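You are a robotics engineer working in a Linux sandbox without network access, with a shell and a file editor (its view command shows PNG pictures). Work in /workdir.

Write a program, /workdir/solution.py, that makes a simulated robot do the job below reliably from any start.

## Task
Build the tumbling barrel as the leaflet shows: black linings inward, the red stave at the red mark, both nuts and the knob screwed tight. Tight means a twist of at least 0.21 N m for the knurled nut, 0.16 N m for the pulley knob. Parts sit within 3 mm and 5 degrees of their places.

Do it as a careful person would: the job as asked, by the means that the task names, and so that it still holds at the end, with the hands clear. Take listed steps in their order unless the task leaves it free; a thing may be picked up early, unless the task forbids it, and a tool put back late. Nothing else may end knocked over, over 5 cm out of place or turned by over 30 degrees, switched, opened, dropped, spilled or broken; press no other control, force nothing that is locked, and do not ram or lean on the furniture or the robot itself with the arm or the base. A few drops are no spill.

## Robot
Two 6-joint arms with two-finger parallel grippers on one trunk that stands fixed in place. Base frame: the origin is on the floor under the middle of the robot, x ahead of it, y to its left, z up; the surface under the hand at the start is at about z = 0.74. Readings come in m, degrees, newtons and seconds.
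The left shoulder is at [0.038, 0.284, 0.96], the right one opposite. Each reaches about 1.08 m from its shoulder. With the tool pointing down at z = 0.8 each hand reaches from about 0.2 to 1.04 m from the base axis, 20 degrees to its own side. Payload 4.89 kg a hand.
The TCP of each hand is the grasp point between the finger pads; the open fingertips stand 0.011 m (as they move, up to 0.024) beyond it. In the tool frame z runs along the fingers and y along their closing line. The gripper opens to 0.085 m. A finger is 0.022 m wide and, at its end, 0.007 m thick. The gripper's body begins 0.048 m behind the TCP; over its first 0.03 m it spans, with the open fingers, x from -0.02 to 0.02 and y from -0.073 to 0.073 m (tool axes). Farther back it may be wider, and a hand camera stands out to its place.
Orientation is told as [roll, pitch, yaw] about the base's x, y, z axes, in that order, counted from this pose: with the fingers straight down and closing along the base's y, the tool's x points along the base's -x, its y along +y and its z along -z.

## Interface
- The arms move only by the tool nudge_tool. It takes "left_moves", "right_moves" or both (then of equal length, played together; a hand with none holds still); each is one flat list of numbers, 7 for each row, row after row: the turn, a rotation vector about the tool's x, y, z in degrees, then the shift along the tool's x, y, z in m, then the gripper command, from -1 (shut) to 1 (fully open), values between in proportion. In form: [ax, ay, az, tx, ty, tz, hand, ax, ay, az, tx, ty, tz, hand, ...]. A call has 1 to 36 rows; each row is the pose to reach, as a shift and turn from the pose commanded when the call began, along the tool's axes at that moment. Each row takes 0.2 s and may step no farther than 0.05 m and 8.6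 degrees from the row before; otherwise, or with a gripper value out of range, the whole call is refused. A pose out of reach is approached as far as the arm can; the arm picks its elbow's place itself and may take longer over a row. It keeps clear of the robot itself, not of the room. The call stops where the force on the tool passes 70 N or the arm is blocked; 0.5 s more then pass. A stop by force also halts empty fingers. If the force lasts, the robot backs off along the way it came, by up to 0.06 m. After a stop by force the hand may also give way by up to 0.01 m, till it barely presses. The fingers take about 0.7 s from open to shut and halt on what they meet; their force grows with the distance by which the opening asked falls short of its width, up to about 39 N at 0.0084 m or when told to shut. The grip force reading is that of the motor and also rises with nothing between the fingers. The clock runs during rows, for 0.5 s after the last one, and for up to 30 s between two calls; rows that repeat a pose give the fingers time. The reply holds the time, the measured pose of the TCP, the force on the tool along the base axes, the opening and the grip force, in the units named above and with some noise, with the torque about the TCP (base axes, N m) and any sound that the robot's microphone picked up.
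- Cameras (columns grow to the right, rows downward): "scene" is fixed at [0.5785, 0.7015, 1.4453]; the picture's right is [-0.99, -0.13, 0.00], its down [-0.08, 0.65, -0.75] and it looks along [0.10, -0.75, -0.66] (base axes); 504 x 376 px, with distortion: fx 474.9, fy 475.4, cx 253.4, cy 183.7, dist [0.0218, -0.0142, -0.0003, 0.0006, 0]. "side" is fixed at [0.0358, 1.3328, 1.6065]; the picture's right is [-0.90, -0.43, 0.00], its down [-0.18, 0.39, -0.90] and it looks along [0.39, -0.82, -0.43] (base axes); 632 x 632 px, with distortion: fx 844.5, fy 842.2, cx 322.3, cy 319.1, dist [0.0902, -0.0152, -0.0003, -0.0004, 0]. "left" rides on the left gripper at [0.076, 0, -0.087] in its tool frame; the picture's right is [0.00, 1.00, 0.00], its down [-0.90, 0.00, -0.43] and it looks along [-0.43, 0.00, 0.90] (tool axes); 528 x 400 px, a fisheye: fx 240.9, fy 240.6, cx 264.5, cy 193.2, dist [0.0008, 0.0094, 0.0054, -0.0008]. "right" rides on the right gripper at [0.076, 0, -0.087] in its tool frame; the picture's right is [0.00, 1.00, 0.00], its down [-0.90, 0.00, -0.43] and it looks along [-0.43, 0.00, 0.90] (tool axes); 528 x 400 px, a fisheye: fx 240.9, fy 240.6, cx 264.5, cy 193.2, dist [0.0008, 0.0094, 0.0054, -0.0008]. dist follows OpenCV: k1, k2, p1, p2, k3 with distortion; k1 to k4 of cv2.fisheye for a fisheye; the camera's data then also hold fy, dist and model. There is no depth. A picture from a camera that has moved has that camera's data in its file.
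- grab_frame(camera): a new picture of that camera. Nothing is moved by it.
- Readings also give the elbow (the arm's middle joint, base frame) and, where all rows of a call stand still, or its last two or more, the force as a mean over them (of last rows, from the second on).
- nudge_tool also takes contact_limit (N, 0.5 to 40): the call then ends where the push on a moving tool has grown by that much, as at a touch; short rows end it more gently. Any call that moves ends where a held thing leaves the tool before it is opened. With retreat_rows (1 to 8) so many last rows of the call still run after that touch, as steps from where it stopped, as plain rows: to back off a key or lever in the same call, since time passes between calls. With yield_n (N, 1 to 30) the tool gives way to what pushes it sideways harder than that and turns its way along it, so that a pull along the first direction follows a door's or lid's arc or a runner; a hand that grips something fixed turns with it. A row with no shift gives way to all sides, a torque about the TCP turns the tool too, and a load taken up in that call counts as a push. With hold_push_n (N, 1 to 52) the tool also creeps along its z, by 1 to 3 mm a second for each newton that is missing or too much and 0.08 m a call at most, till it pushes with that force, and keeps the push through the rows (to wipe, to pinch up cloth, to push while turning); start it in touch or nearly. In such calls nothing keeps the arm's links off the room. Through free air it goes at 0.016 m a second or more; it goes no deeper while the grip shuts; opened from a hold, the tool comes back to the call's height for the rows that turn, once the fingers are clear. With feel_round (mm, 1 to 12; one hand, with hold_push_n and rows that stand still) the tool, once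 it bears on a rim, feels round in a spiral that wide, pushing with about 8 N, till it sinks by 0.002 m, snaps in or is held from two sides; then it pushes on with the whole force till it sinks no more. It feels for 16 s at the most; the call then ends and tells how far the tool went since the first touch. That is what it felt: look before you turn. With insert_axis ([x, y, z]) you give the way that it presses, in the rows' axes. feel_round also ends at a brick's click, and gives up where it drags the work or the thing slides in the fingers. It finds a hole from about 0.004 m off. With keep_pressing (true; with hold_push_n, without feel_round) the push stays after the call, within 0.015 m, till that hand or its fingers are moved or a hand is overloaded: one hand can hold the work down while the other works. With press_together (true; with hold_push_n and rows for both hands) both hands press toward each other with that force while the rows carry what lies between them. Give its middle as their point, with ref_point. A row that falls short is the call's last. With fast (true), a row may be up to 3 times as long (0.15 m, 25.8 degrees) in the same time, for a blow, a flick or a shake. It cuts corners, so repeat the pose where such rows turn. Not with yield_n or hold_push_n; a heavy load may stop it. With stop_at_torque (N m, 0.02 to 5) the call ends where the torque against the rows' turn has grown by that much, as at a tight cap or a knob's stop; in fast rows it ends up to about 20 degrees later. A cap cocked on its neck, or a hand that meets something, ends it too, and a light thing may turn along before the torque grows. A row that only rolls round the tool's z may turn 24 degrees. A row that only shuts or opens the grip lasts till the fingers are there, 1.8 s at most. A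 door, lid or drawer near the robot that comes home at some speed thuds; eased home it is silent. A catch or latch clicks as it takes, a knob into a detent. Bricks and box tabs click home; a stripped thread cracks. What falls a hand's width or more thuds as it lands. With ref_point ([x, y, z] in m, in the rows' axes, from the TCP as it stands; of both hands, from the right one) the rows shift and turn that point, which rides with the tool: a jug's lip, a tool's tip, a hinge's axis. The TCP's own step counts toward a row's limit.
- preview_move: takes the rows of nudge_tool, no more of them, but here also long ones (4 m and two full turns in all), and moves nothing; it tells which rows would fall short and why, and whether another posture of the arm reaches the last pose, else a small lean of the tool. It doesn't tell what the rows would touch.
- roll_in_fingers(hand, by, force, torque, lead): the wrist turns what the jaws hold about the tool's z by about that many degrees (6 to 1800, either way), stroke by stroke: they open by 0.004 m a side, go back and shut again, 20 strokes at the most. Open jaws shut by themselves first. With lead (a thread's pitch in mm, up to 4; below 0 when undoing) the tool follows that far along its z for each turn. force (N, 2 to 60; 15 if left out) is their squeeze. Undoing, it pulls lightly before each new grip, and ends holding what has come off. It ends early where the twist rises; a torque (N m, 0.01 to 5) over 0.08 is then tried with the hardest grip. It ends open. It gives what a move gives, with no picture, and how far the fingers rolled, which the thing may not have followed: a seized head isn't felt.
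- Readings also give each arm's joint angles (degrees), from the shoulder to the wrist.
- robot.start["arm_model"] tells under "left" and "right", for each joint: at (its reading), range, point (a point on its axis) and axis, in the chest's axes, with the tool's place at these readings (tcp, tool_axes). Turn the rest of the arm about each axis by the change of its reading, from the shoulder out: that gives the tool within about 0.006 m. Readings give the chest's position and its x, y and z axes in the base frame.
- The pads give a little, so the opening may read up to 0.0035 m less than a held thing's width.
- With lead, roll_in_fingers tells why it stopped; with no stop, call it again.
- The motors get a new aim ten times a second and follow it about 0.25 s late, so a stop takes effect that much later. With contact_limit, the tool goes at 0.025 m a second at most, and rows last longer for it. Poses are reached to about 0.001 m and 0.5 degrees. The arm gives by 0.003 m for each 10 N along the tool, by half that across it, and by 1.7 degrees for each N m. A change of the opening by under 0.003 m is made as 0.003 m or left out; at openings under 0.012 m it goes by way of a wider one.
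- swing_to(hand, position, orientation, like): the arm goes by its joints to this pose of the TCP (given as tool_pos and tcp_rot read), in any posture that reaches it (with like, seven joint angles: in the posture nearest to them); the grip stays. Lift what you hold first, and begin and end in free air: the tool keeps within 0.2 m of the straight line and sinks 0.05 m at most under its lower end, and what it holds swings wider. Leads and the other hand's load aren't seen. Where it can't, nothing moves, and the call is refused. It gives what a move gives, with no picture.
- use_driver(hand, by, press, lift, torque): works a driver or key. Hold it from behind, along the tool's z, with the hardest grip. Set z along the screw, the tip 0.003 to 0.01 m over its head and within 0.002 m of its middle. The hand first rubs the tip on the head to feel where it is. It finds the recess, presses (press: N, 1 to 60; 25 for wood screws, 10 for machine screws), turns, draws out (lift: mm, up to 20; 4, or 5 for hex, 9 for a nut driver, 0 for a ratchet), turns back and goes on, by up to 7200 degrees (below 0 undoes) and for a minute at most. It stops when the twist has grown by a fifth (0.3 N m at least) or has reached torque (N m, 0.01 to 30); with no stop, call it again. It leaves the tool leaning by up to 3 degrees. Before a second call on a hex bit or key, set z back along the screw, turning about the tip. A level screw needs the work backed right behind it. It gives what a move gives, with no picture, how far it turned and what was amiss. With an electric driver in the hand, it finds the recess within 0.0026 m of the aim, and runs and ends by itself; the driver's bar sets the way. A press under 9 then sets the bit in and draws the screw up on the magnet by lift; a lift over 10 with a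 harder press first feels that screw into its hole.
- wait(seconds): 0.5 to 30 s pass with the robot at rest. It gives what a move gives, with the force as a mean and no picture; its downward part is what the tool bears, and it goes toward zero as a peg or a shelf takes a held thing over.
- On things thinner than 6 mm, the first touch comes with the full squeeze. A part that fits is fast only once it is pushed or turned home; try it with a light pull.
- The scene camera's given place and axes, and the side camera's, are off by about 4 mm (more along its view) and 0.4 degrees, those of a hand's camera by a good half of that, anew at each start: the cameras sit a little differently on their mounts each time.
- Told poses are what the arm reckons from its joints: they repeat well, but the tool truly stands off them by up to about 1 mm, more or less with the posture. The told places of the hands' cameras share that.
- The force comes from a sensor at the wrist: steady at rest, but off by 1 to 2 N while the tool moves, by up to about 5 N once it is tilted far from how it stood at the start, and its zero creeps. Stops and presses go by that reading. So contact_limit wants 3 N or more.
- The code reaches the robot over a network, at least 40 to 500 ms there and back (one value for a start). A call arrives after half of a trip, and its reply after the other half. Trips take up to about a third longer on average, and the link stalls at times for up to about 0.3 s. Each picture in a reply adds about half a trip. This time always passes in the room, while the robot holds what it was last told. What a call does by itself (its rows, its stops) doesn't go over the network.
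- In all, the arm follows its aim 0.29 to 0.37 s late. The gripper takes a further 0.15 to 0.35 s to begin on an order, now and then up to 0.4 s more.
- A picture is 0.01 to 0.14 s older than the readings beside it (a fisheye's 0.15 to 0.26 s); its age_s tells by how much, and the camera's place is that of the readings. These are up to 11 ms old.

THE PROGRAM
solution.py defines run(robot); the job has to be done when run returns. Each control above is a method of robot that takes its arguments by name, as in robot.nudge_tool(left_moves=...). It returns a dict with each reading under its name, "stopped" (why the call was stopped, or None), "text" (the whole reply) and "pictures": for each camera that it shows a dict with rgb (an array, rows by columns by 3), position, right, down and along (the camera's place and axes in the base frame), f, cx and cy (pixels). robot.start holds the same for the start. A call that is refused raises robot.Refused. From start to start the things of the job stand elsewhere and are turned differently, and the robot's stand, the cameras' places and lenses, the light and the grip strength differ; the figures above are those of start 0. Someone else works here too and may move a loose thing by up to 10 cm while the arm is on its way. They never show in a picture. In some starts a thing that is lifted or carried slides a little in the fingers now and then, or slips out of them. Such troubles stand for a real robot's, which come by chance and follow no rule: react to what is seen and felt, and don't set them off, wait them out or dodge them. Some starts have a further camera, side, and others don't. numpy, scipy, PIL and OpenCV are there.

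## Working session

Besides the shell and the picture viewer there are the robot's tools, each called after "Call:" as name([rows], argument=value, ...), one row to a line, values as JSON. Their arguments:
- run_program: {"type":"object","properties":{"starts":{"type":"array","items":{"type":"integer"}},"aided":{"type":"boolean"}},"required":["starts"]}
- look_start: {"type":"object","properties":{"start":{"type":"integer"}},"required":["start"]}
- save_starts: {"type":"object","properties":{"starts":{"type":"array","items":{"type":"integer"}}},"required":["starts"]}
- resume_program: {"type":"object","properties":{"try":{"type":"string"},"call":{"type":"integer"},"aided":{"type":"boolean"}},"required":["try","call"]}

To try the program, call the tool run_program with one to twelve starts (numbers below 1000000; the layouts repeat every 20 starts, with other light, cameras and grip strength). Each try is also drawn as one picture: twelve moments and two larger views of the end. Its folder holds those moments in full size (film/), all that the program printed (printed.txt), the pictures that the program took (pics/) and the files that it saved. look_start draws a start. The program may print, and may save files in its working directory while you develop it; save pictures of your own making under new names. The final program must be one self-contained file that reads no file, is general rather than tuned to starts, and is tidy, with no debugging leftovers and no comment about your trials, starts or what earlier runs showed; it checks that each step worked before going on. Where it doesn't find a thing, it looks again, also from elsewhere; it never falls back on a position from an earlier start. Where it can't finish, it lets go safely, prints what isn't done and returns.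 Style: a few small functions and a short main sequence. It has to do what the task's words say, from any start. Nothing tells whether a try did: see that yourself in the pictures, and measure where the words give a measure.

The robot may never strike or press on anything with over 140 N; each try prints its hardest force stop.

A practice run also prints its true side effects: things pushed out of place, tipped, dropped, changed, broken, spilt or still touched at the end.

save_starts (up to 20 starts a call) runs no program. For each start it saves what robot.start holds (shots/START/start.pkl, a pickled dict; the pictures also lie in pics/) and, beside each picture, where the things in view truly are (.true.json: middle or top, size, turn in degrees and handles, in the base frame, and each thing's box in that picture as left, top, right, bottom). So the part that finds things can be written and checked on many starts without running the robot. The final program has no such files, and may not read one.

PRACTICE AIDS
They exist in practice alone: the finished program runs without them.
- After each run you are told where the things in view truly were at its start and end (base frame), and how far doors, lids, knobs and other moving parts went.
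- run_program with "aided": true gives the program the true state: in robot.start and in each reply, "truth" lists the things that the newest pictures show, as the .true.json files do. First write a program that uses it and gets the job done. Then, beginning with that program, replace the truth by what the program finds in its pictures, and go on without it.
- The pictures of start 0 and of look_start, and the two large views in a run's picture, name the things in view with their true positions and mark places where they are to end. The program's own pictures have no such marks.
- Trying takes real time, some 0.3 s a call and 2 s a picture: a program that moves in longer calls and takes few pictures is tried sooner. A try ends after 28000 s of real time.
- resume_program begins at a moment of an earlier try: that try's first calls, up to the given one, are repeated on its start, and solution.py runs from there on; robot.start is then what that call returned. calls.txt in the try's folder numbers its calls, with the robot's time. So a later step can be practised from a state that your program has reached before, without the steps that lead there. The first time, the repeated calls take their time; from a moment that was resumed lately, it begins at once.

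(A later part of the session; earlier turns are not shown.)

```bash
cd /workdir && cat dev/p2_see.py dev/p3_models.py
```

```text
# ---------------------------------------------------------------- pictures

def fingertip(width):
    """How far the fingertips stand beyond the TCP at this opening."""
    return np.interp(width, [0, 0.028, 0.04, 0.055, 0.07, 0.085], [0.0238, 0.0233, 0.0222, 0.0198, 0.016, 0.0106])


class View:
    """A picture from a hand's camera. Colours are scaled so that the table is about (1, 1, 1)."""

    def __init__(self, arm, picture):
        self.arm, self.lens, self.pose = arm, picture, arm.pose
        self.clear = self.free_of_fingers(arm.width)
        self.rgb = picture["rgb"].astype(np.float32) + 1
        if arm.tint is None:
            arm.tint = self.table_colour()
        self.rgb /= arm.tint
        bare = self.clear & (np.ptp(self.rgb, axis=2) < 0.07 * self.rgb[..., 1]) & (self.rgb[..., 1] > 0.45)
        if bare.sum() > 3000:
            self.rgb /= np.median(self.rgb[bare])

    def camera(self, error=None):
        error = self.arm.camera_error if error is None else error
        axes = tool_axes(self.pose)
        return self.pose[:3] + axes @ (CAMERA_PLACE + error[:3]), axes @ turn(error[3:]) @ CAMERA_AXES

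    def project(self, points, error=None):
        place, axes = self.camera(error)
        x, y, z = np.moveaxis((points - place) @ axes, -1, 0)
        radius = np.hypot(x, y) + 1e-12
        angle = np.arctan2(radius, z)
        scale = angle * np.polyval([*self.lens["dist"][::-1], 1], np.minimum(angle, 1.5) ** 2) / radius
        return np.stack([self.lens["cx"] + self.lens["f"] * x * scale,
                         self.lens["cy"] + self.lens["fy"] * y * scale], -1)

    def free_of_fingers(self, width):
        """The pixels that show neither the gripper nor the lens's black corners."""
        mask = np.zeros(self.lens["rgb"].shape[:2], np.uint8)
        cv2.circle(mask, (round(self.lens["cx"]), round(self.lens["cy"])), 255, 1, -1)
        half, tip = width / 2, fingertip(width)
        pad = [(0.012, y, z) for y in (half - 0.001, half + 0.015) for z in (tip + 0.001, tip - 0.04)]
        link = [(0.02, half - 0.002, tip - 0.038), (0.02, half + 0.032, tip - 0.034),
                (0.02, 0.003, -0.07), (0.02, 0.08, -0.07)]
        body = [(0.022, y, z) for y in (0, 0.06) for z in (-0.046, -0.085)]
        for corners in (pad, link, body):
            for side in (1, -1):
                points = np.vstack([np.multiply(corners, [x, side, 1]) for x in (1, -1)])
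                pixels = self.project(points @ tool_axes(self.pose).T + self.pose[:3])
                cv2.fillConvexPoly(mask, cv2.convexHull(pixels.round().astype(np.int32)), 0)
        mask[[0, 1, -2, -1]] = 0
        mask[:, [0, 1, -2, -1]] = 0
        return mask > 0

    def without(self, solids):
        """This view, less what these convex solids cover."""
        mask = self.clear.astype(np.uint8)
        for corners in solids:
            between = (corners[:, None] + corners[None]).reshape(-1, 3) / 2
            cv2.fillConvexPoly(mask, cv2.convexHull(self.project(between).round().astype(np.int32)), 0)
        view = copy.copy(self)
        view.clear = mask > 0
        return view

    def from_hand(self):
        """This view, for poses that are counted from the hand's."""
        view = copy.copy(self)
        view.pose = np.zeros(6)
        return view

    def sample(self, pixels):
        """Colours at these pixels, and which of them are in clear view."""
        u, v = pixels.reshape(-1, pixels.shape[-2], 2).astype(np.float32).transpose(2, 0, 1)
        colours = cv2.remap(self.rgb, u, v, cv2.INTER_LINEAR).reshape(*pixels.shape[:-1], 3)
        seen = cv2.remap(self.clear.astype(np.uint8), u, v, cv2.INTER_NEAREST).reshape(pixels.shape[:-1])
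        return colours + 1e-3, seen > 0

    def from_above(self, low, high, z, cell):
        """The level plane at height z as a map: places, colours and what is in clear view."""
        x, y = np.meshgrid(*[np.arange(a, b, cell) for a, b in zip(low, high)], indexing="ij")
        points = np.stack([x, y, np.full_like(x, z)], -1)
        return (points[..., :2], *self.sample(self.project(points)))

    def table_colour(self):
        y = np.clip(self.pose[1], -0.3, 0.2)
        _, colours, seen = self.from_above((0.6, y - 0.28), (0.95, y + 0.28), TABLE, 0.004)
        colours = colours[seen & (colours.min(-1) > 50)]
        hue = np.log(colours[:, ::2] / colours[:, 1:2])
        count, red, blue = np.histogram2d(*hue.T, bins=np.arange(-0.8, 0.8, 0.02))
        i, j = np.unravel_index(ndimage.gaussian_filter(count, 1).argmax(), count.shape)
        return np.median(colours[np.abs(hue - [red[i] + 0.01, blue[j] + 0.01]).max(1) < 0.04], axis=0)


def look(arm):
    arm.settle()
    return View(arm, arm.robot.grab_frame(camera=arm.side)["pictures"][arm.side])


# ---------------------------------------------------------------- fitting outlines

# An edge sample is a row: point, direction, the colour that its left side (seen from
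# above) has more of, and whether it shows only when facing (1) or averted from (-1) the camera.
BRIGHT, WARM, RED, BLUE, ANY = np.array([[0.5, 0.4, 0.1], [1, 0, -1], [1, -1, 0], [-0.7, 0, 0.7], [0, 0, 0]])


def edge(start, end, colour, count, shows=0, margin=0.15):
    start, end = np.array(start, float), np.array(end, float)
    way = (end - start) / np.linalg.norm(end - start)
    return np.array([[*(start + (end - start) * s), *way, *colour, shows]
                     for s in np.linspace(margin, 1 - margin, count)])


def polygon(corners, z, colour, count, shows=0, margin=0.15):
    corners = [(x, y, z) for x, y in corners]
    return np.vstack([edge(a, b, colour, count, shows, margin) for a, b in zip(corners, np.roll(corners, -1, 0))])


def rectangle(middle, half, angle=0.0):
    corners = np.multiply([(1, 1), (-1, 1), (-1, -1), (1, -1)], half)
    return corners @ np.array([heading(angle), heading(angle + 90)]) + middle


def circle(radius, z, colour, count, shows=0, middle=(0, 0)):
    return np.array([[*(middle + radius * heading(a)), z, *heading(a + 90), 0, *colour, shows]
                     for a in np.arange(count) * 360 / count])


def shifted(model, pose):
    """A model's edges as they lie when it stands at this pose."""
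    return np.hstack([to_world(pose, model[:, :3]), model[:, 3:6] @ spin(pose).T, model[:, 6:]])


def end_edges(view, corners, pose):
    """The level edges that bound a post in this view and lie along the fingers' closing line."""
    place, axes = view.camera()
    rays = (to_world(pose, corners) - place) @ axes
    ring = corners[cv2.convexHull((rays[:, :2] / rays[:, 2:]).astype(np.float32), returnPoints=False).ravel()]
    return np.vstack([edge(a, b, ANY, 6, margin=0.25) for a, b in zip(ring, np.roll(ring, -1, 0))
                      if abs((a - b) @ spin(pose)[1]) > 0.005])


def find_edges(view, model, pose, reach, error):
    """For each sample in view: its row, the pixel of the best edge across it, the way across and the contrast."""
    points, ways = to_world(pose, model[:, :3]), model[:, 3:6] @ spin(pose).T
    facing = np.sum(np.cross(ways, spin(pose)[:, 2]) * (view.camera(error)[0] - points), 1)
    pixels = view.project(points, error)
    along = view.project(points + 1e-4 * ways, error) - pixels
    along /= np.linalg.norm(along, axis=1, keepdims=True)
    across = along[:, ::-1] * [-1, 1]
    steps = np.arange(-reach - 2, reach + 2.01, 0.25)
    grid = pixels[:, None] + steps[:, None] * across[:, None]
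    colours, seen = view.sample(np.stack([grid + k * along[:, None] for k in (-1, 0, 1)]))
    slope = -4 * ndimage.gaussian_filter1d(colours.mean(0), 2.4, axis=1, order=1)[:, 7:-7]
    score = np.where(model[:, 6:9].any(1)[:, None], np.einsum("nsc,nc->ns", slope, model[:, 6:9]),
                     np.linalg.norm(slope, axis=2) / 1.7)
    best = score[:, 1:-1].argmax(1) + 1
    before, peak, after = (score[np.arange(len(best)), best + k] for k in (-1, 0, 1))
    offset = steps[7 + best] + 0.125 * np.clip((before - after) / (before - 2 * peak + after - 1e-9), -2, 2)
    rows = np.flatnonzero((seen[1, :, 8:-8].all(1) | (model is FINGERS)) & (facing * model[:, 9] >= 0))
    return rows, (pixels + offset[:, None] * across)[rows], across[rows], peak[rows]


FINGERS = np.vstack([edge((x, side * y, z), (to_x, side * to_y, to_z), -side * BRIGHT, count, margin=0.25)
                     for side in (1, -1) for x, y, z, to_x, to_y, to_z, count in (
                         (-0.0096, 0.04225, -0.009, 0.0096, 0.04225, -0.009, 5),
                         (0.0096, 0.04225, -0.009, 0.0096, 0.04225, 0.011, 5),
                         (-0.0096, 0.05055, -0.009, -0.0096, 0.04225, -0.009, 3),
                         (-0.0096, 0.05055, 0.003, -0.0096, 0.05055, -0.009, 3))])


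def fit(views, model, pose, free=(0, 1, 5), reaches=(5, 3, 1.5), calibrate=False):
    """Lays a model's edges on those in the views, changing the free entries of its pose.

    Returns the pose and the share of the edges in view that then match. With calibrate, the
    camera's mounting error is solved as well, with the open fingers as a second mark.
    """
    state = np.concatenate([pose, views[0].arm.camera_error])
    free = list(free) + list(range(6, 12)) * calibrate
    scale = np.repeat([0.001, 0.06 / model[:, :3].std(0).max(), 0.001, 0.3], 3)[free]
    start = state[free]
    sights = [(view, model, state[:6]) for view in views] + [(view, FINGERS, view.pose) for view in views] * calibrate

    def misses(change):
        state[free] = start + change * scale
        gaps = [np.sum((view.project(to_world(at, edges[rows, :3]), state[6:]) - pixels) * across, 1) * (contrast > 0.012)
                for (view, edges, at), (rows, pixels, across, contrast) in zip(sights, found)]
        return np.concatenate(gaps + [0.02 * change])

    change = np.zeros(len(free))
    for reach in reaches:
        found = [find_edges(*sight, reach, state[6:]) for sight in sights]
        change = least_squares(misses, change, loss="cauchy", f_scale=max(0.3, reach / 6), max_nfev=30).x
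        left = misses(change)[:-len(free)]
    match = np.sum((np.abs(left) < 0.7) & (left != 0)) / max(len(left), min(0.3 * len(model), 40) * len(views))
    if calibrate and match > 0.6:
        views[0].arm.camera_error = state[6:].copy()
    return state[:6].copy(), match


def contrast_at(view, model, pose, shifts, step):
    """For each shift of the pose, how well the colours on both sides of the model's edges agree with it."""
    points, inward = to_world(pose, model[:, :3]), np.cross([0, 0, 1], model[:, 3:6]) @ spin(pose).T
    (left, seen), (right, _) = [view.sample(view.project(points + side * step * inward + shifts[:, None]))
                                for side in (1, -1)]
    return np.sum(np.clip(np.sum((left - right) * model[:, 6:9], -1), -0.15, 0.15) * seen, 1)


def search(views, model, pose, yaws, span, step=0.004):
    """Tries the model all round this pose, fits it at the likeliest places and returns the best fit."""
    offsets = np.arange(-span, span + step / 2, step)
    shifts = np.stack(np.meshgrid(offsets, offsets, [0.0]), -1).reshape(-1, 3)
    turned = [pose + yaw * YAW for yaw in yaws]
    scores = np.array([sum(contrast_at(view, model[::2], at, shifts, 0.8 * step) for view in views) for at in turned])
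    peaks = ndimage.maximum_filter(scores.reshape(len(yaws), len(offsets), -1), 5).reshape(scores.shape) == scores
    likeliest = np.argwhere(peaks)[np.argsort(-scores[peaks])[:4]]
    free = (0, 1, 5) if len(yaws) > 1 else (0, 1)
    return max((fit(views, model, turned[i] + [*shifts[j], 0, 0, 0], free) for i, j in likeliest), key=lambda f: f[1])


# ---------------------------------------------------------------- the parts

# Heights over the table.
RACK_FLOOR, GROOVE_FLOOR, FOOT_TOP, ROD_TOP, SHAFT_TOP = 0.006, 0.012, 0.03, 0.168, 0.196
PLATE_SEAT, SPACER_SEAT, NUT_SEAT, PULLEY_SEAT, KNOB_SEAT = 0.124, 0.142, 0.1505, 0.166, 0.182
MARK, ROD_SPAN, STAVE_RING, SOCKET_SPAN, PITCH = -67.5, 0.085, 0.0629, 0.03, 0.00125
RACK_BASE = (0, 0.0215), (0.094, 0.0995)
STAVE_SLOTS = [(u, v) for u in (-0.075, -0.025, 0.025, 0.075) for v in (-0.04, 0.04)]
BAR_SLOTS = [(-0.04, 0.105), (0.04, 0.105)]


def octagon(apothem):
    return [apothem / np.cos(np.pi / 8) * heading(a) for a in range(0, 360, 45)]


def disc(radius, height, colour, count=32):
    """The outline of an upright cylinder."""
    return np.vstack([circle(radius, height, colour, count, shows=-1), circle(radius, 0, colour, count, shows=1)])


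def post(section, length, chamfer):
    """The corners of an upright prism with chamfered ends, standing on its origin."""
    section = np.array(section)
    end = section - chamfer * np.sign(section)
    rings = (0, end), (chamfer, section), (length - chamfer, section), (length, end)
    return np.array([[*corner, z] for z, ring in rings for corner in ring])


def hue(colours):
    """How much redder than the table, how much bluer, and how bright."""
    return np.log(colours[..., 0] / colours[..., 1]), np.log(colours[..., 2] / colours[..., 1]), colours[..., 1]


def is_table(red, blue, light):
    return (np.hypot(red, blue) < 0.07) & (light > 0.4)


def is_wood(red, blue, light):
    return (red - blue > 0.18) & (light > 0.25)


def is_red(red, blue, light):
    return (red > 0.5) & (red + blue > 0.3)


# A part's pose is that of the middle of its underside. It looks the same after a turn by its
# period, and is gripped across its width, above the height of its shoulder.
Part = namedtuple("Part", "name radius height coloured edges period width shoulder", defaults=(0, 0))
Post = namedtuple("Post", "name radius height corners edges period width")

FOOT = Part("foot", 0.1, 0.03, is_wood, np.vstack([
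    polygon(octagon(0.0571), 0.03, BRIGHT, 8), polygon(octagon(0.0687), 0.03, -BRIGHT, 8),
    *[polygon(rectangle((x, 0), 0.0065), 0.03, -BRIGHT, 3, margin=0.3) for x in (-SOCKET_SPAN, SOCKET_SPAN)],
    polygon(rectangle(0.0833 * heading(MARK), (0.009, 0.016), MARK), 0.03, RED, 4, margin=0.25),
    circle(0.1, 0.03, WARM, 64, shows=-1)]), 360)
ROD_TIPS = np.vstack([circle(0.003, ROD_TOP - 0.001, -WARM, 12, middle=(x, 0)) for x in (-ROD_SPAN, ROD_SPAN)])
PLATE = Part("top plate", 0.1, 0.018, is_wood, np.vstack([
    circle(0.1, 0.018, WARM, 64, shows=-1), circle(0.0253, 0.018, -WARM, 24, shows=1),
    *[circle(0.00465, 0.018, -BRIGHT, 16, middle=(x, 0)) for x in (-ROD_SPAN, ROD_SPAN)]]), 180, 0.03, 0.023)
RACK = Part("stave holder", 0.095, 0.022, lambda red, blue, light: (blue - red > 0.25) & (light < 0.9),
            polygon(rectangle(*RACK_BASE), 0.022, BLUE, 12, shows=-1), 360)
SPACER = Part("spacer", 0.0104, 0.008, lambda red, blue, light: blue - red > 0.45,
              disc(0.0107, 0.008, 0.7 * BLUE - 0.5 * BRIGHT), 5, 0.0215)
NUT = Part("nut", 0.0133, 0.013, lambda red, blue, light: (red - blue > 0.12) & (light > 0.15) | (light > 1.35),
           np.vstack([disc(0.0133, 0.013, ANY), circle(0.0049, 0.013, -BRIGHT, 16, shows=1)]), 5, 0.0275)
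PULLEY = Part("pulley", 0.0275, 0.016, lambda red, blue, light: (blue - red > 0.08) & (blue - red < 0.5) & (light > 0.3),
              np.vstack([circle(0.0279, 0.016, -WARM, 48, shows=-1),
                         polygon(rectangle((0, 0), 0.0065), 0.016, -BRIGHT, 8)]), 90, 0.056)
KNOB = Part("knob", 0.016, 0.018, lambda red, blue, light: (light < 0.4) & (abs(blue - red - 0.15) < 0.3),
            disc(0.0154, 0.018, -BRIGHT), 5, 0.0335)
STAVE = Post("stave", 0.028, 0.12,
             post([(-0.005, -0.02725), (0.005, -0.02325), (0.005, 0.02325), (-0.005, 0.02725)], 0.12, 0.0015),
             polygon(rectangle((0, 0), (0.005, 0.025)), 0.119, WARM, 3), 360, 0.01)
BAR = Post("lifter bar", 0.009, 0.108, post(rectangle((0, 0), 0.006), 0.108, 0.001),
           polygon(rectangle((0, 0), 0.006), 0.108, BRIGHT, 2, margin=0.3), 180, 0.012)
```

```bash
cd /workdir && cat dev/p4_find.py
```

```text
# ---------------------------------------------------------------- finding things

MAP_LOW, MAP_HIGH, CELL = np.array([0.25, -0.85]), np.array([1.25, 0.6]), 0.0025
PARKING = {"left": (0.35, 0.45), "right": (0.35, -0.35)}
LOOKOUTS = {"left": [(0.6, 0.22), (0.84, 0.2)], "right": [(0.55, -0.33), (0.84, -0.33), (0.8, -0.05), (0.55, 0.0)]}
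Block = namedtuple("Block", "pose radius height half", defaults=((0, 0),))


def share(mask, inner, outer):
    """For each cell of a map, the share of a ring round it that lies in the mask."""
    steps = np.arange(-int(outer / CELL), int(outer / CELL) + 1) * CELL
    distance = np.hypot(*np.meshgrid(steps, steps))
    ring = ((distance >= inner) & (distance <= outer)).astype(np.float32)
    return cv2.filter2D(mask.astype(np.float32), -1, ring / ring.sum(), borderType=cv2.BORDER_CONSTANT)


def spots(views, part):
    """Where a patch of the part's colour and size lies on the table: (score, pose), best first."""
    found = []
    for view in views:
        places, colours, seen = view.from_above(MAP_LOW, MAP_HIGH, TABLE + 0.7 * part.height, CELL)
        inside, around = part.coloured(*hue(colours)) & seen, is_table(*hue(colours)) & seen
        rim = part.radius + 0.003 + 0.3 * part.height
        score = share(inside, 0.4 * part.radius, 0.9 * part.radius) * share(around, rim, rim + 0.008 + 0.1 * rim)
        score = cv2.GaussianBlur(score, (0, 0), 0.1 * part.radius / CELL)
        score /= 1 + 2 * apart(places, view.camera()[0]) ** 2
        for cell in zip(*np.nonzero((score > 0.08) & (score == ndimage.maximum_filter(score, 15)))):
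            found.append((score[cell], pose_at(places[cell], TABLE)))
    kept = []
    for score, pose in sorted(found, key=lambda spot: -spot[0]):
        if all(apart(pose, other) > 1.5 * part.radius for _, other in kept):
            kept.append((score, pose))
    return kept


def find_large(views, part, edges, span, least):
    """The pose at which the model fits best, of the places where the part's colour shows; or None."""
    fits = [search([min(views, key=lambda view: apart(view.camera()[0], pose))], edges, pose,
                   range(0, part.period, 5), span) for _, pose in spots(views, part)[:3]]
    pose, match = max(fits, key=lambda found: found[1], default=(None, 0))
    return pose if match > least else None


def turned_to_mark(views, foot):
    """Of the eight turns at which the foot's groove looks the same, the one that has the red mark in its place."""
    mark = [(*(radius * heading(MARK + angle)), FOOT_TOP) for radius in (0.08, 0.087) for angle in (-6, 0, 6)]

    def redness(pose):
        samples = [view.sample(view.project(to_world(pose, mark))) for view in views]
        return sum(np.sum(is_red(*hue(colours)) & seen) for colours, seen in samples)

    return max((foot + 45 * eighth * YAW for eighth in range(8)), key=redness)


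def gap_to(block, points):
    local = (points - block.pose[:3]) @ spin(block.pose)
    aside = np.linalg.norm(np.maximum(np.abs(local[..., :2]) - block.half, 0), axis=-1) - block.radius
    return np.hypot(np.maximum(aside, 0), np.maximum(local[..., 2] - block.height, 0))


class Bench:
    """What is known of the table and of the things on it."""

    def __init__(self):
        self.foot = self.rack = None
        self.stock = [(BAR, pose_at(slot, RACK_FLOOR)) for slot in BAR_SLOTS]
        self.stock += [(STAVE, pose_at(slot, RACK_FLOOR)) for slot in STAVE_SLOTS]
        self.wanted = [PLATE, SPACER, SPACER, NUT, NUT, PULLEY, KNOB]
        self.loose, self.built, self.ever_bare, self.attempt = [], [], False, 0

    def has(self, seat):
        return any(taken is seat for _, taken in self.built)

    def rack_edges(self):
        return np.vstack([RACK.edges] + [shifted(kind.edges, slot) for kind, slot in self.stock])

    def barrel_edges(self):
        """The foot's edges; once the top plate is on, its own and those of the topmost parts on it."""
        parts = [(kind, seat) for kind, seat in self.built if isinstance(kind, Part)]
        edges = np.zeros((0, 10)) if parts else np.vstack([FOOT.edges, ROD_TIPS]) if self.built else FOOT.edges
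        for kind, seat in parts:
            edges = np.vstack([edges[apart(edges, seat) > kind.radius + 0.001], shifted(kind.edges, seat)])
        return edges

    def posts(self):
        """The corners of each stave and bar that hides some of the foot."""
        if any(kind is PLATE for kind, _ in self.built):
            return []
        return [to_world(compose(self.foot, seat), kind.corners) for kind, seat in self.built]

    def blocks(self, but=None):
        """Simple solids that cover the known things."""
        blocks = [Block(compose(self.rack, pose_at(RACK_BASE[0], 0)), 0, 0.13 if self.stock else 0.022, RACK_BASE[1])]
        blocks += [Block(pose, part.radius, part.height) for part, pose in self.loose if pose is not but]
        blocks += [Block(pose, 0.026, 0.072) for part, pose in self.loose if pose is not but and part is PLATE]
        if self.foot is not but:
            blocks.append(Block(self.foot, 0.1, PLATE_SEAT + PLATE.height if self.built else FOOT_TOP))
        return blocks + [Block(compose(self.foot, pose_at((x, 0), 0)), 0.005, ROD_TOP) for x in (-ROD_SPAN, ROD_SPAN)]

    def room(self, points, but=None):
        """How far each point is from the nearest thing that stands on the table."""
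        cells = np.moveaxis((points[..., :2] - MAP_LOW) / CELL, -1, 0)
        to_tall = ndimage.map_coordinates(self.to_tall, cells, order=0, mode="nearest")
        return np.min([to_tall] + [gap_to(block, points) for block in self.blocks(but)], 0)

    def read_large(self, views):
        """Finds the foot and the stave holder, if they are not known yet. Returns whether both are."""
        if self.foot is None:
            foot = find_large(views, FOOT, FOOT.edges, 0.012, 0.5)
            self.foot = None if foot is None else turned_to_mark(views, foot)
        if self.rack is None:
            self.rack = find_large(views, RACK, self.rack_edges(), 0.072, 0.27)
        return self.foot is not None and self.rack is not None

    def read_loose(self, views):
        """Finds the parts that still lie on the table. Each place goes to the part that suits it best."""
        plate = find_large(views, PLATE, PLATE.edges, 0.012, 0.55) if PLATE in self.wanted else None
        self.loose = [(PLATE, plate)] if plate is not None and apart(plate, self.foot) > 0.15 else []
        found = [(score, part, pose) for part in (SPACER, NUT, PULLEY, KNOB) if part in self.wanted
                 for score, pose in spots(views, part) if score > 0.35 and apart(pose, self.foot) > 0.1]
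        for _, part, pose in sorted(found, key=lambda spot: -spot[0]):
            if sum(kind is part for kind, _ in self.loose) < self.wanted.count(part) \
                    and all(apart(pose, other) > max(kind.radius, part.radius) for kind, other in self.loose):
                self.loose.append((part, pose))

    def read_table(self, views):
        """Finds the table's front and right edges, and where tall things such as the leaflet stand."""
        maps = [view.from_above(MAP_LOW, MAP_HIGH, TABLE, CELL) for view in views]
        bare = np.any([is_table(*hue(colours)) & seen for _, colours, seen in maps], 0)
        labels, _ = ndimage.label(ndimage.binary_opening(bare, iterations=3))
        self.ever_bare |= labels == np.bincount(labels[labels > 0]).argmax()
        self.front, self.wall = MAP_LOW + CELL * np.array([np.argmax(self.ever_bare.sum(k) > 80) for k in (1, 0)])
        points = np.insert(maps[0][0], 2, TABLE, -1)
        unknown = ~self.ever_bare & (points[..., 0] > self.front)
        unknown &= np.min([gap_to(block, points) for block in self.blocks()], 0) > 0.015
        self.to_tall = CELL * ndimage.distance_transform_edt(ndimage.distance_transform_edt(unknown) * CELL < 0.03) - 0.03


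def park(arm):
    arm.travel(pose_at(PARKING[arm.side], 1.06), 1.06)


def overview(arm, again=0):
    """Views of the table from above; from other places each time that it is taken again."""
    views, yaw = [], (0, 70, -70, 140)[again % 4]
    for x, y in LOOKOUTS[arm.side]:
        arm.travel(arm.within_reach(pose_at((x, y + 0.07 * (again % 4) * arm.inward), 1.06, yaw)), 1.06)
        views.append(look(arm))
    return views


def survey(left, right, bench):
    """Finds everything on the table."""
    for again in range(3):
        views = overview(left, again)
        park(left)
        views += overview(right, again)
        if bench.read_large(views):
            bench.read_loose(views)
            bench.read_table(views)
            right.wall = bench.wall
            return
        park(right)
    raise Trouble("the barrel's foot or the stave holder is not to be seen")


def place_of(arm, bench, part):
    """Where such a part lies; the table is looked over again while none is known."""
    for again in range(4):
        known = [pose for kind, pose in bench.loose if kind is part]
        if known:
            return min(known, key=lambda pose: apart(pose, arm.base))
        views = overview(arm, again)
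        bench.read_loose(views)
        bench.read_table(views)
    raise Trouble(f"the {part.name} is not to be seen")


def carried_solids(arm):
    """The corners of what the hand holds."""
    if arm.load is None:
        return []
    kind, held = arm.load
    corners = kind.corners if isinstance(kind, Post) else post(octagon(kind.radius), kind.height + 0.001, 0)
    return [to_world(compose(arm.pose, held), corners)]


def measure_barrel(arm, bench, calibrate=False):
    """Looks at the barrel from three sides and updates its pose. Calibrating also measures the camera's mount."""
    if calibrate:
        arm.opening = 0.085
    for _ in range(3):
        views, middle = [], bearing(bench.foot[:3] - arm.base)
        for turned, z, ahead in ((-85, 0.94, 0.03), (0, 1.02, -0.06), (85, 0.94, 0.03)):
            z, ahead = (z, ahead) if calibrate else (1.05, -0.04)
            arm.travel(arm.within_reach(pose_at(bench.foot[:2] + ahead * heading(middle + turned), z, middle + turned)), z)
            views.append(look(arm).without(carried_solids(arm)))
        pose, match = fit([view.without(bench.posts()) for view in views], bench.barrel_edges(), bench.foot,
                          reaches=(14, 9, 5, 3, 1.5, 1.5) if calibrate else (5, 3, 1.5), calibrate=calibrate)
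        if match > (0.6 if calibrate else 0.4) and apart(pose, bench.foot) < 0.02:
            bench.foot = pose
            return
        bench.foot, _ = search(views, bench.barrel_edges(), bench.foot, range(-20, 21, 5), 0.12)
    raise Trouble("the barrel is not to be seen")


def barrel_has_moved(bench, view):
    pose, match = fit([view.without(carried_solids(view.arm) + bench.posts())], bench.barrel_edges(), bench.foot)
    return match < 0.3 or apart(pose, bench.foot) > 0.0015 or abs(pose[5] - bench.foot[5]) > 1.2


def measure_rack(arm, bench):
    """Looks down at the stave holder and updates its pose."""
    for again in range(4):
        yaw = (0, 0, 90, -90)[again]
        arm.travel(arm.within_reach(pose_at(bench.rack[:2] + 0.05 * heading(yaw), 1.02, yaw)))
        view = look(arm)
        pose, match = fit([view], bench.rack_edges(), bench.rack, reaches=(6, 4, 2.5, 1.5))
        if match > 0.35:
            bench.rack = pose
            return
        pose, match = search([view], bench.rack_edges(), bench.rack, range(-45, 46, 5), 0.12)
        if match > 0.27:
            bench.rack = pose
    raise Trouble("the stave holder is not to be seen")


def read_staves(arm, bench):
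    """Looks at the staves from one side. Puts the red one first and notes which way each black lining faces."""
    arm.travel(arm.within_reach(arm.easiest(compose(bench.rack, pose_at((-0.1, 0), 0.28)))))
    view = look(arm)

    def colour(slot, x, z):
        points = to_world(compose(bench.rack, slot), [(x, y, z) for y in np.linspace(-0.015, 0.015, 7)])
        return hue(np.median(view.sample(view.project(points))[0], 0))

    slots = sorted((pose_at(slot, RACK_FLOOR) for slot in STAVE_SLOTS), key=lambda slot: -colour(slot, 0, 0.12)[0])
    if not is_red(*colour(slots[0], 0, 0.12)):
        raise Trouble("the red stave is not to be seen")
    faces = [colour(slot, -0.005, 0.1) for slot in slots]
    bench.stock[2:] = [(STAVE, slot + 180 * YAW * (red - blue < 0.3)) for slot, (red, blue, _) in zip(slots, faces)]


def has_slid(view):
    """Whether the held thing has moved in the fingers."""
    kind, held = view.arm.load
    view, edges = view.from_hand(), kind.edges
    if isinstance(kind, Post):
        edges = end_edges(view, kind.corners, held)
        edges = edges[edges[:, 2] > kind.height / 2]
    return abs(fit([view], edges, held, (0,), (7, 3, 1.5))[0][0] - held[0]) > 0.0023
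```

```bash
cd /workdir && cat dev/p5_hand.py
```

```text
# ---------------------------------------------------------------- picking up and putting down

def clearance(arm, bench, pose, opening, but):
    """How far the hand and wrist keep from the table and all but one thing on it; -1 if out of reach."""
    joints = arm.wrist(pose)
    if joints is None or arm.wrist(backed(pose, 0.06)) is None:
        return -1
    half, tip = opening / 2, fingertip(opening)
    fingers = [(x, side * (half + 0.006), tip - 0.008, 0.008) for x in (-0.005, 0.005) for side in (1, -1)]
    fingers += [(0, side * (half + 0.012), tip - 0.035, 0.018) for side in (1, -1)]
    body = [(0, y, -0.065, 0.024) for y in (-0.052, 0, 0.052)] + [(0, 0, z, 0.04) for z in (-0.11, -0.15, -0.19)]
    spheres = np.array(fingers + body + [(0.077, 0, -0.103, 0.03), (-0.04, 0, -0.105, 0.026)])
    points = np.vstack([spheres[:, :3] @ tool_axes(pose).T + pose[:3], joints])
    room = np.minimum(bench.room(points, but), points[:, 1] - bench.wall)
    room[len(fingers):] = np.minimum(room, points[:, 2] - TABLE)[len(fingers):]
    return np.min(room - [*spheres[:, 3], 0.06, 0.06, 0.06])


def best_of(arm, bench, poses, opening, but):
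    """Of these tool poses, the one with room enough that twists the wrist least, and its clearance."""
    rated = [(pose, clearance(arm, bench, pose, opening, but)) for pose in map(arm.easiest, poses)]
    return max(rated, key=lambda option: min(option[1], 0.02) - 2e-5 * abs(option[0][5] - arm.swing(option[0])))


def grasp_at(part, pose, yaw, lean):
    """The tool pose that has the part between the pads, with the fingertips just over its shoulder."""
    tip, leant = fingertip(part.width), pose_at((0, 0), 0, 0, (0, lean))
    pad = to_world(leant, [0.011 * lean / 45, 0, 0.005 - tip])
    height = part.shoulder + 0.0015 + np.abs(heading(lean)) @ [tip, 0.011]
    return compose(pose_at(pose, TABLE + height, yaw), leant - [pad[0], 0, 0, 0, 0, 0])


def plan_grasp(arm, bench, part, pose):
    """A grasp from straight above, or a leaning one where reach or room ask for it."""
    options = []
    for lean in (0, 15, 25, 35):
        yaws = pose[5] + np.array([-90, 90]) if part is PLATE and not lean else range(0, 360, 10)
        poses = [grasp_at(part, pose, yaw, side) for yaw in yaws for side in {lean, -lean}]
        options.append(best_of(arm, bench, poses, part.width + 0.022, pose))
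        if options[-1][1] > 0.006:
            break
    grasp, room = max(options, key=lambda option: option[1])
    if room < -0.003:
        raise Trouble(f"there is no room to take the {part.name}")
    return grasp


def sight(view, part, pose):
    """The exact pose of a part that lies near this one; None if it is not there."""
    yaws = range(-10, 11, 5) if part is PLATE else range(0, part.period, 5)
    pose, match = search([view], part.edges, pose, yaws, 0.012, 0.002)
    ring = circle(0.65 * part.radius, part.height, ANY, 24)[:, :3]
    colours, seen = view.sample(view.project(to_world(pose, ring)))
    return pose if match > 0.35 and np.sum(part.coloured(*hue(colours)) & seen) > 0.4 * seen.sum() else None


def close_on(arm, kind, grasp, pose):
    """Goes down to the grasp, grips the thing that stands at this pose and lifts it a little."""
    arm.go(backed(grasp, 0.03))
    if arm.feel(grasp, step=0.005, limit=8):
        raise Trouble(f"something is in the way to the {kind.name}")
    if abs(arm.grip(0) - kind.width) > 0.003:
        raise Trouble(f"the fingers missed the {kind.name}")
    held = compose(inverse(arm.pose), pose)
    arm.load = kind, held * [1, 0, 1, 1, 1, 1]
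    arm.go(grasp + 0.025 * UP, step=0.01)


def pick_up(arm, bench, part, pose):
    """Takes the part that was seen at this pose from the table."""
    grasp = plan_grasp(arm, bench, part, pose)
    bench.loose = [item for item in bench.loose if item[1] is not pose]
    arm.opening = part.width + 0.022
    arm.travel(backed(grasp, 0.06))
    seen = sight(look(arm), part, pose)
    if seen is None:
        bench.loose.clear()
        raise Trouble(f"the {part.name} is no longer where it was")
    close_on(arm, part, grasp + pose_at(seen - pose, 0), seen)


def let_go(arm, spread=0.014):
    arm.grip(arm.width + spread)
    arm.load = None
    arm.go(arm.within_reach(backed(arm.aim, 0.05)))


def free_spot(arm, bench, part, near, avoid=()):
    """The nearest bare place with room to work at."""
    steps = np.arange(-0.4, 0.41, 0.01)
    points = np.stack(np.meshgrid(near[0] + steps, near[1] + steps, [TABLE]), -1).reshape(-1, 3)
    room = np.min([bench.room(points)] + [gap_to(block, points) for block in avoid], 0) - part.radius
    good = (points[:, 0] > bench.front + part.radius + 0.025) & (points[:, 1] > bench.wall + 0.21)
    good &= (apart(points, arm.base) > 0.36) & (apart(points, arm.base) < 0.84) & (points[:, 1] < 0.35)
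    return points[np.argmax(np.minimum(room, 0.07) - 0.02 * apart(points, near) - ~good)]


def set_aside(arm, bench, avoid=()):
    """Puts the held part down at a free place."""
    part, held = arm.load
    pose = compose(arm.aim, held)
    pose = pose_at(free_spot(arm, bench, part, pose, avoid), TABLE, pose[5])
    poses = [compose(pose + yaw * YAW, inverse(held)) for yaw in range(0, 360, 15)]
    target, _ = best_of(arm, bench, poses, part.width + 0.014, None)
    arm.travel(target + 0.025 * UP)
    arm.feel(target - 0.004 * UP)
    bench.loose.append((part, pose_at(compose(arm.pose, held), TABLE, compose(arm.pose, held)[5])))
    let_go(arm)


def fetch(arm, bench, part):
    """Gets a part into the upright hand; one that had to be taken at a lean is first put somewhere better."""
    for _ in range(3):
        pick_up(arm, bench, part, place_of(arm, bench, part))
        if np.linalg.norm(arm.aim[3:5]) < 5:
            return
        set_aside(arm, bench)
        pick_up(arm, bench, *bench.loose[-1])
        if np.linalg.norm(arm.aim[3:5]) < 5:
            return
    raise Trouble(f"the {part.name} cannot be taken from above")


def draw_post(arm, bench, kind, slot, seat):
    """Takes a stave or bar from its slot, from the side that suits its seat in the foot."""
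    goal = compose(bench.foot, seat)
    side = -90 if abs(wrap(goal[5] - 90 - arm.swing(goal))) < 90 or kind is BAR else 90
    grip = compose(slot, pose_at((0, 0), kind.height + 0.002, side))
    arm.opening = 0.034
    arm.travel(arm.within_reach(arm.easiest(compose(bench.rack, grip)) + 0.06 * UP), 0.96)
    pose, match = fit([look(arm)], bench.rack_edges(), bench.rack)
    if match < 0.25 or apart(pose, bench.rack) > 0.003:
        raise Trouble("the stave holder is no longer where it was")
    close_on(arm, kind, arm.easiest(compose(bench.rack, grip)), compose(bench.rack, slot))
    arm.load = kind, compose(inverse(grip), slot)
    bench.stock = [item for item in bench.stock if item[1] is not slot]


def measure_post(arm, bench):
    """Looks at the ends of the held stave or bar over bare table and notes how it sits in the fingers."""
    kind, held = arm.load
    arm.travel(arm.within_reach(arm.easiest(pose_at(free_spot(arm, bench, kind, arm.aim), 0.92, arm.aim[5]))), 1.04)
    view = look(arm).from_hand()
    pose, match = fit([view], end_edges(view, kind.corners, held), held, (0, 2), (8, 3, 1.5))
    if match > 0.7 and np.linalg.norm(pose - held) < 0.01:
        arm.load = kind, pose


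# ---------------------------------------------------------------- fitting and screwing

def tool_for(arm, bench, seat, roll=0):
    """The tool pose that brings the held thing to its seat in the barrel, with the wrist near this roll."""
    kind, held = arm.load
    poses = [arm.easiest(compose(compose(bench.foot, seat + yaw * YAW), inverse(held))) for yaw in range(0, 360, kind.period)]
    return min(poses, key=lambda pose: abs(pose[5] - arm.swing(pose) - roll))


def line_up(arm, bench, seat, height, roll=0):
    """Carries the held thing over its seat and makes sure of the barrel's place. Returns the tool pose at the seat."""
    target = tool_for(arm, bench, seat, roll)
    arm.travel(arm.within_reach(target + (height - target[2]) * UP), height)
    view = look(arm)
    if bench.attempt < 3 and has_slid(view):
        raise Trouble(f"the {arm.load[0].name} has slid in the fingers")
    if arm.load[0] is not PLATE and barrel_has_moved(bench, view):
        measure_barrel(arm, bench)
        target = tool_for(arm, bench, seat, roll)
        arm.travel(arm.within_reach(target + (height - target[2]) * UP), height)
    return target


def press_home(arm, target, slack=0.002):
    """Lowers the held thing until it rests at the target; where it catches on a rim, feels for the way in."""
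    kind = arm.load[0]
    for spiral in (0, 0, 0, 3, 6):
        if spiral:
            arm.play([arm.aim] * 3, hold_push_n=8, feel_round=spiral)
        arm.feel(arm.aim + (target[2] - 0.004 - arm.aim[2]) * UP)
        if abs(arm.width - kind.width) > 0.003:
            break
        if arm.pose[2] < target[2] + slack:
            return
    raise Trouble(f"the {kind.name} does not go home")


def roll_down(arm, part, by, step, **options):
    """Turns the gripped part clockwise and follows its thread; takes a new grip first if the wrist is at its end.

    Returns how far the hand turned and whether the twist stopped it.
    """
    if arm.aim[5] - min(by, 54) < arm.swing(arm.aim) - 155:
        arm.grip(part.width + 0.009)
        arm.go(arm.aim + (arm.swing(arm.aim) + 155 - arm.aim[5]) * YAW, roll=23.5)
        arm.settle()
        if abs(arm.grip(0) - part.width) > 0.003:
            raise Trouble(f"the fingers missed the {part.name}")
    start = arm.aim
    by = min(by, start[5] - arm.swing(start) + 155)
    stopped = arm.play(arm.rows_to(start - by * (YAW + PITCH / 360 * UP), roll=step), **options)
    return start[5] - arm.aim[5], "torque" in (stopped or "")


def run_down(arm, part):
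    """Gives the part the five turns for which it runs free, or fewer if it resists."""
    left, stops = 5 * 360, 0
    while left > 1 and stops < 3:
        turned, stopped = roll_down(arm, part, left, 23.5, stop_at_torque=0.15)
        left, stops = left - turned, stops + stopped


def tighten(arm, part, twist, beyond=0):
    """Turns the part on until it resists with this twist, then by up to so many degrees more, as long as it yields."""
    for _ in range(60):
        if roll_down(arm, part, 54, 3, stop_at_torque=twist)[1] or arm.twist > twist:
            break
    else:
        raise Trouble(f"the {part.name} does not get tight")
    for _ in range(beyond // 6):
        roll_down(arm, part, 6, 6)
        if arm.twist > 1.4 * twist:
            break
```

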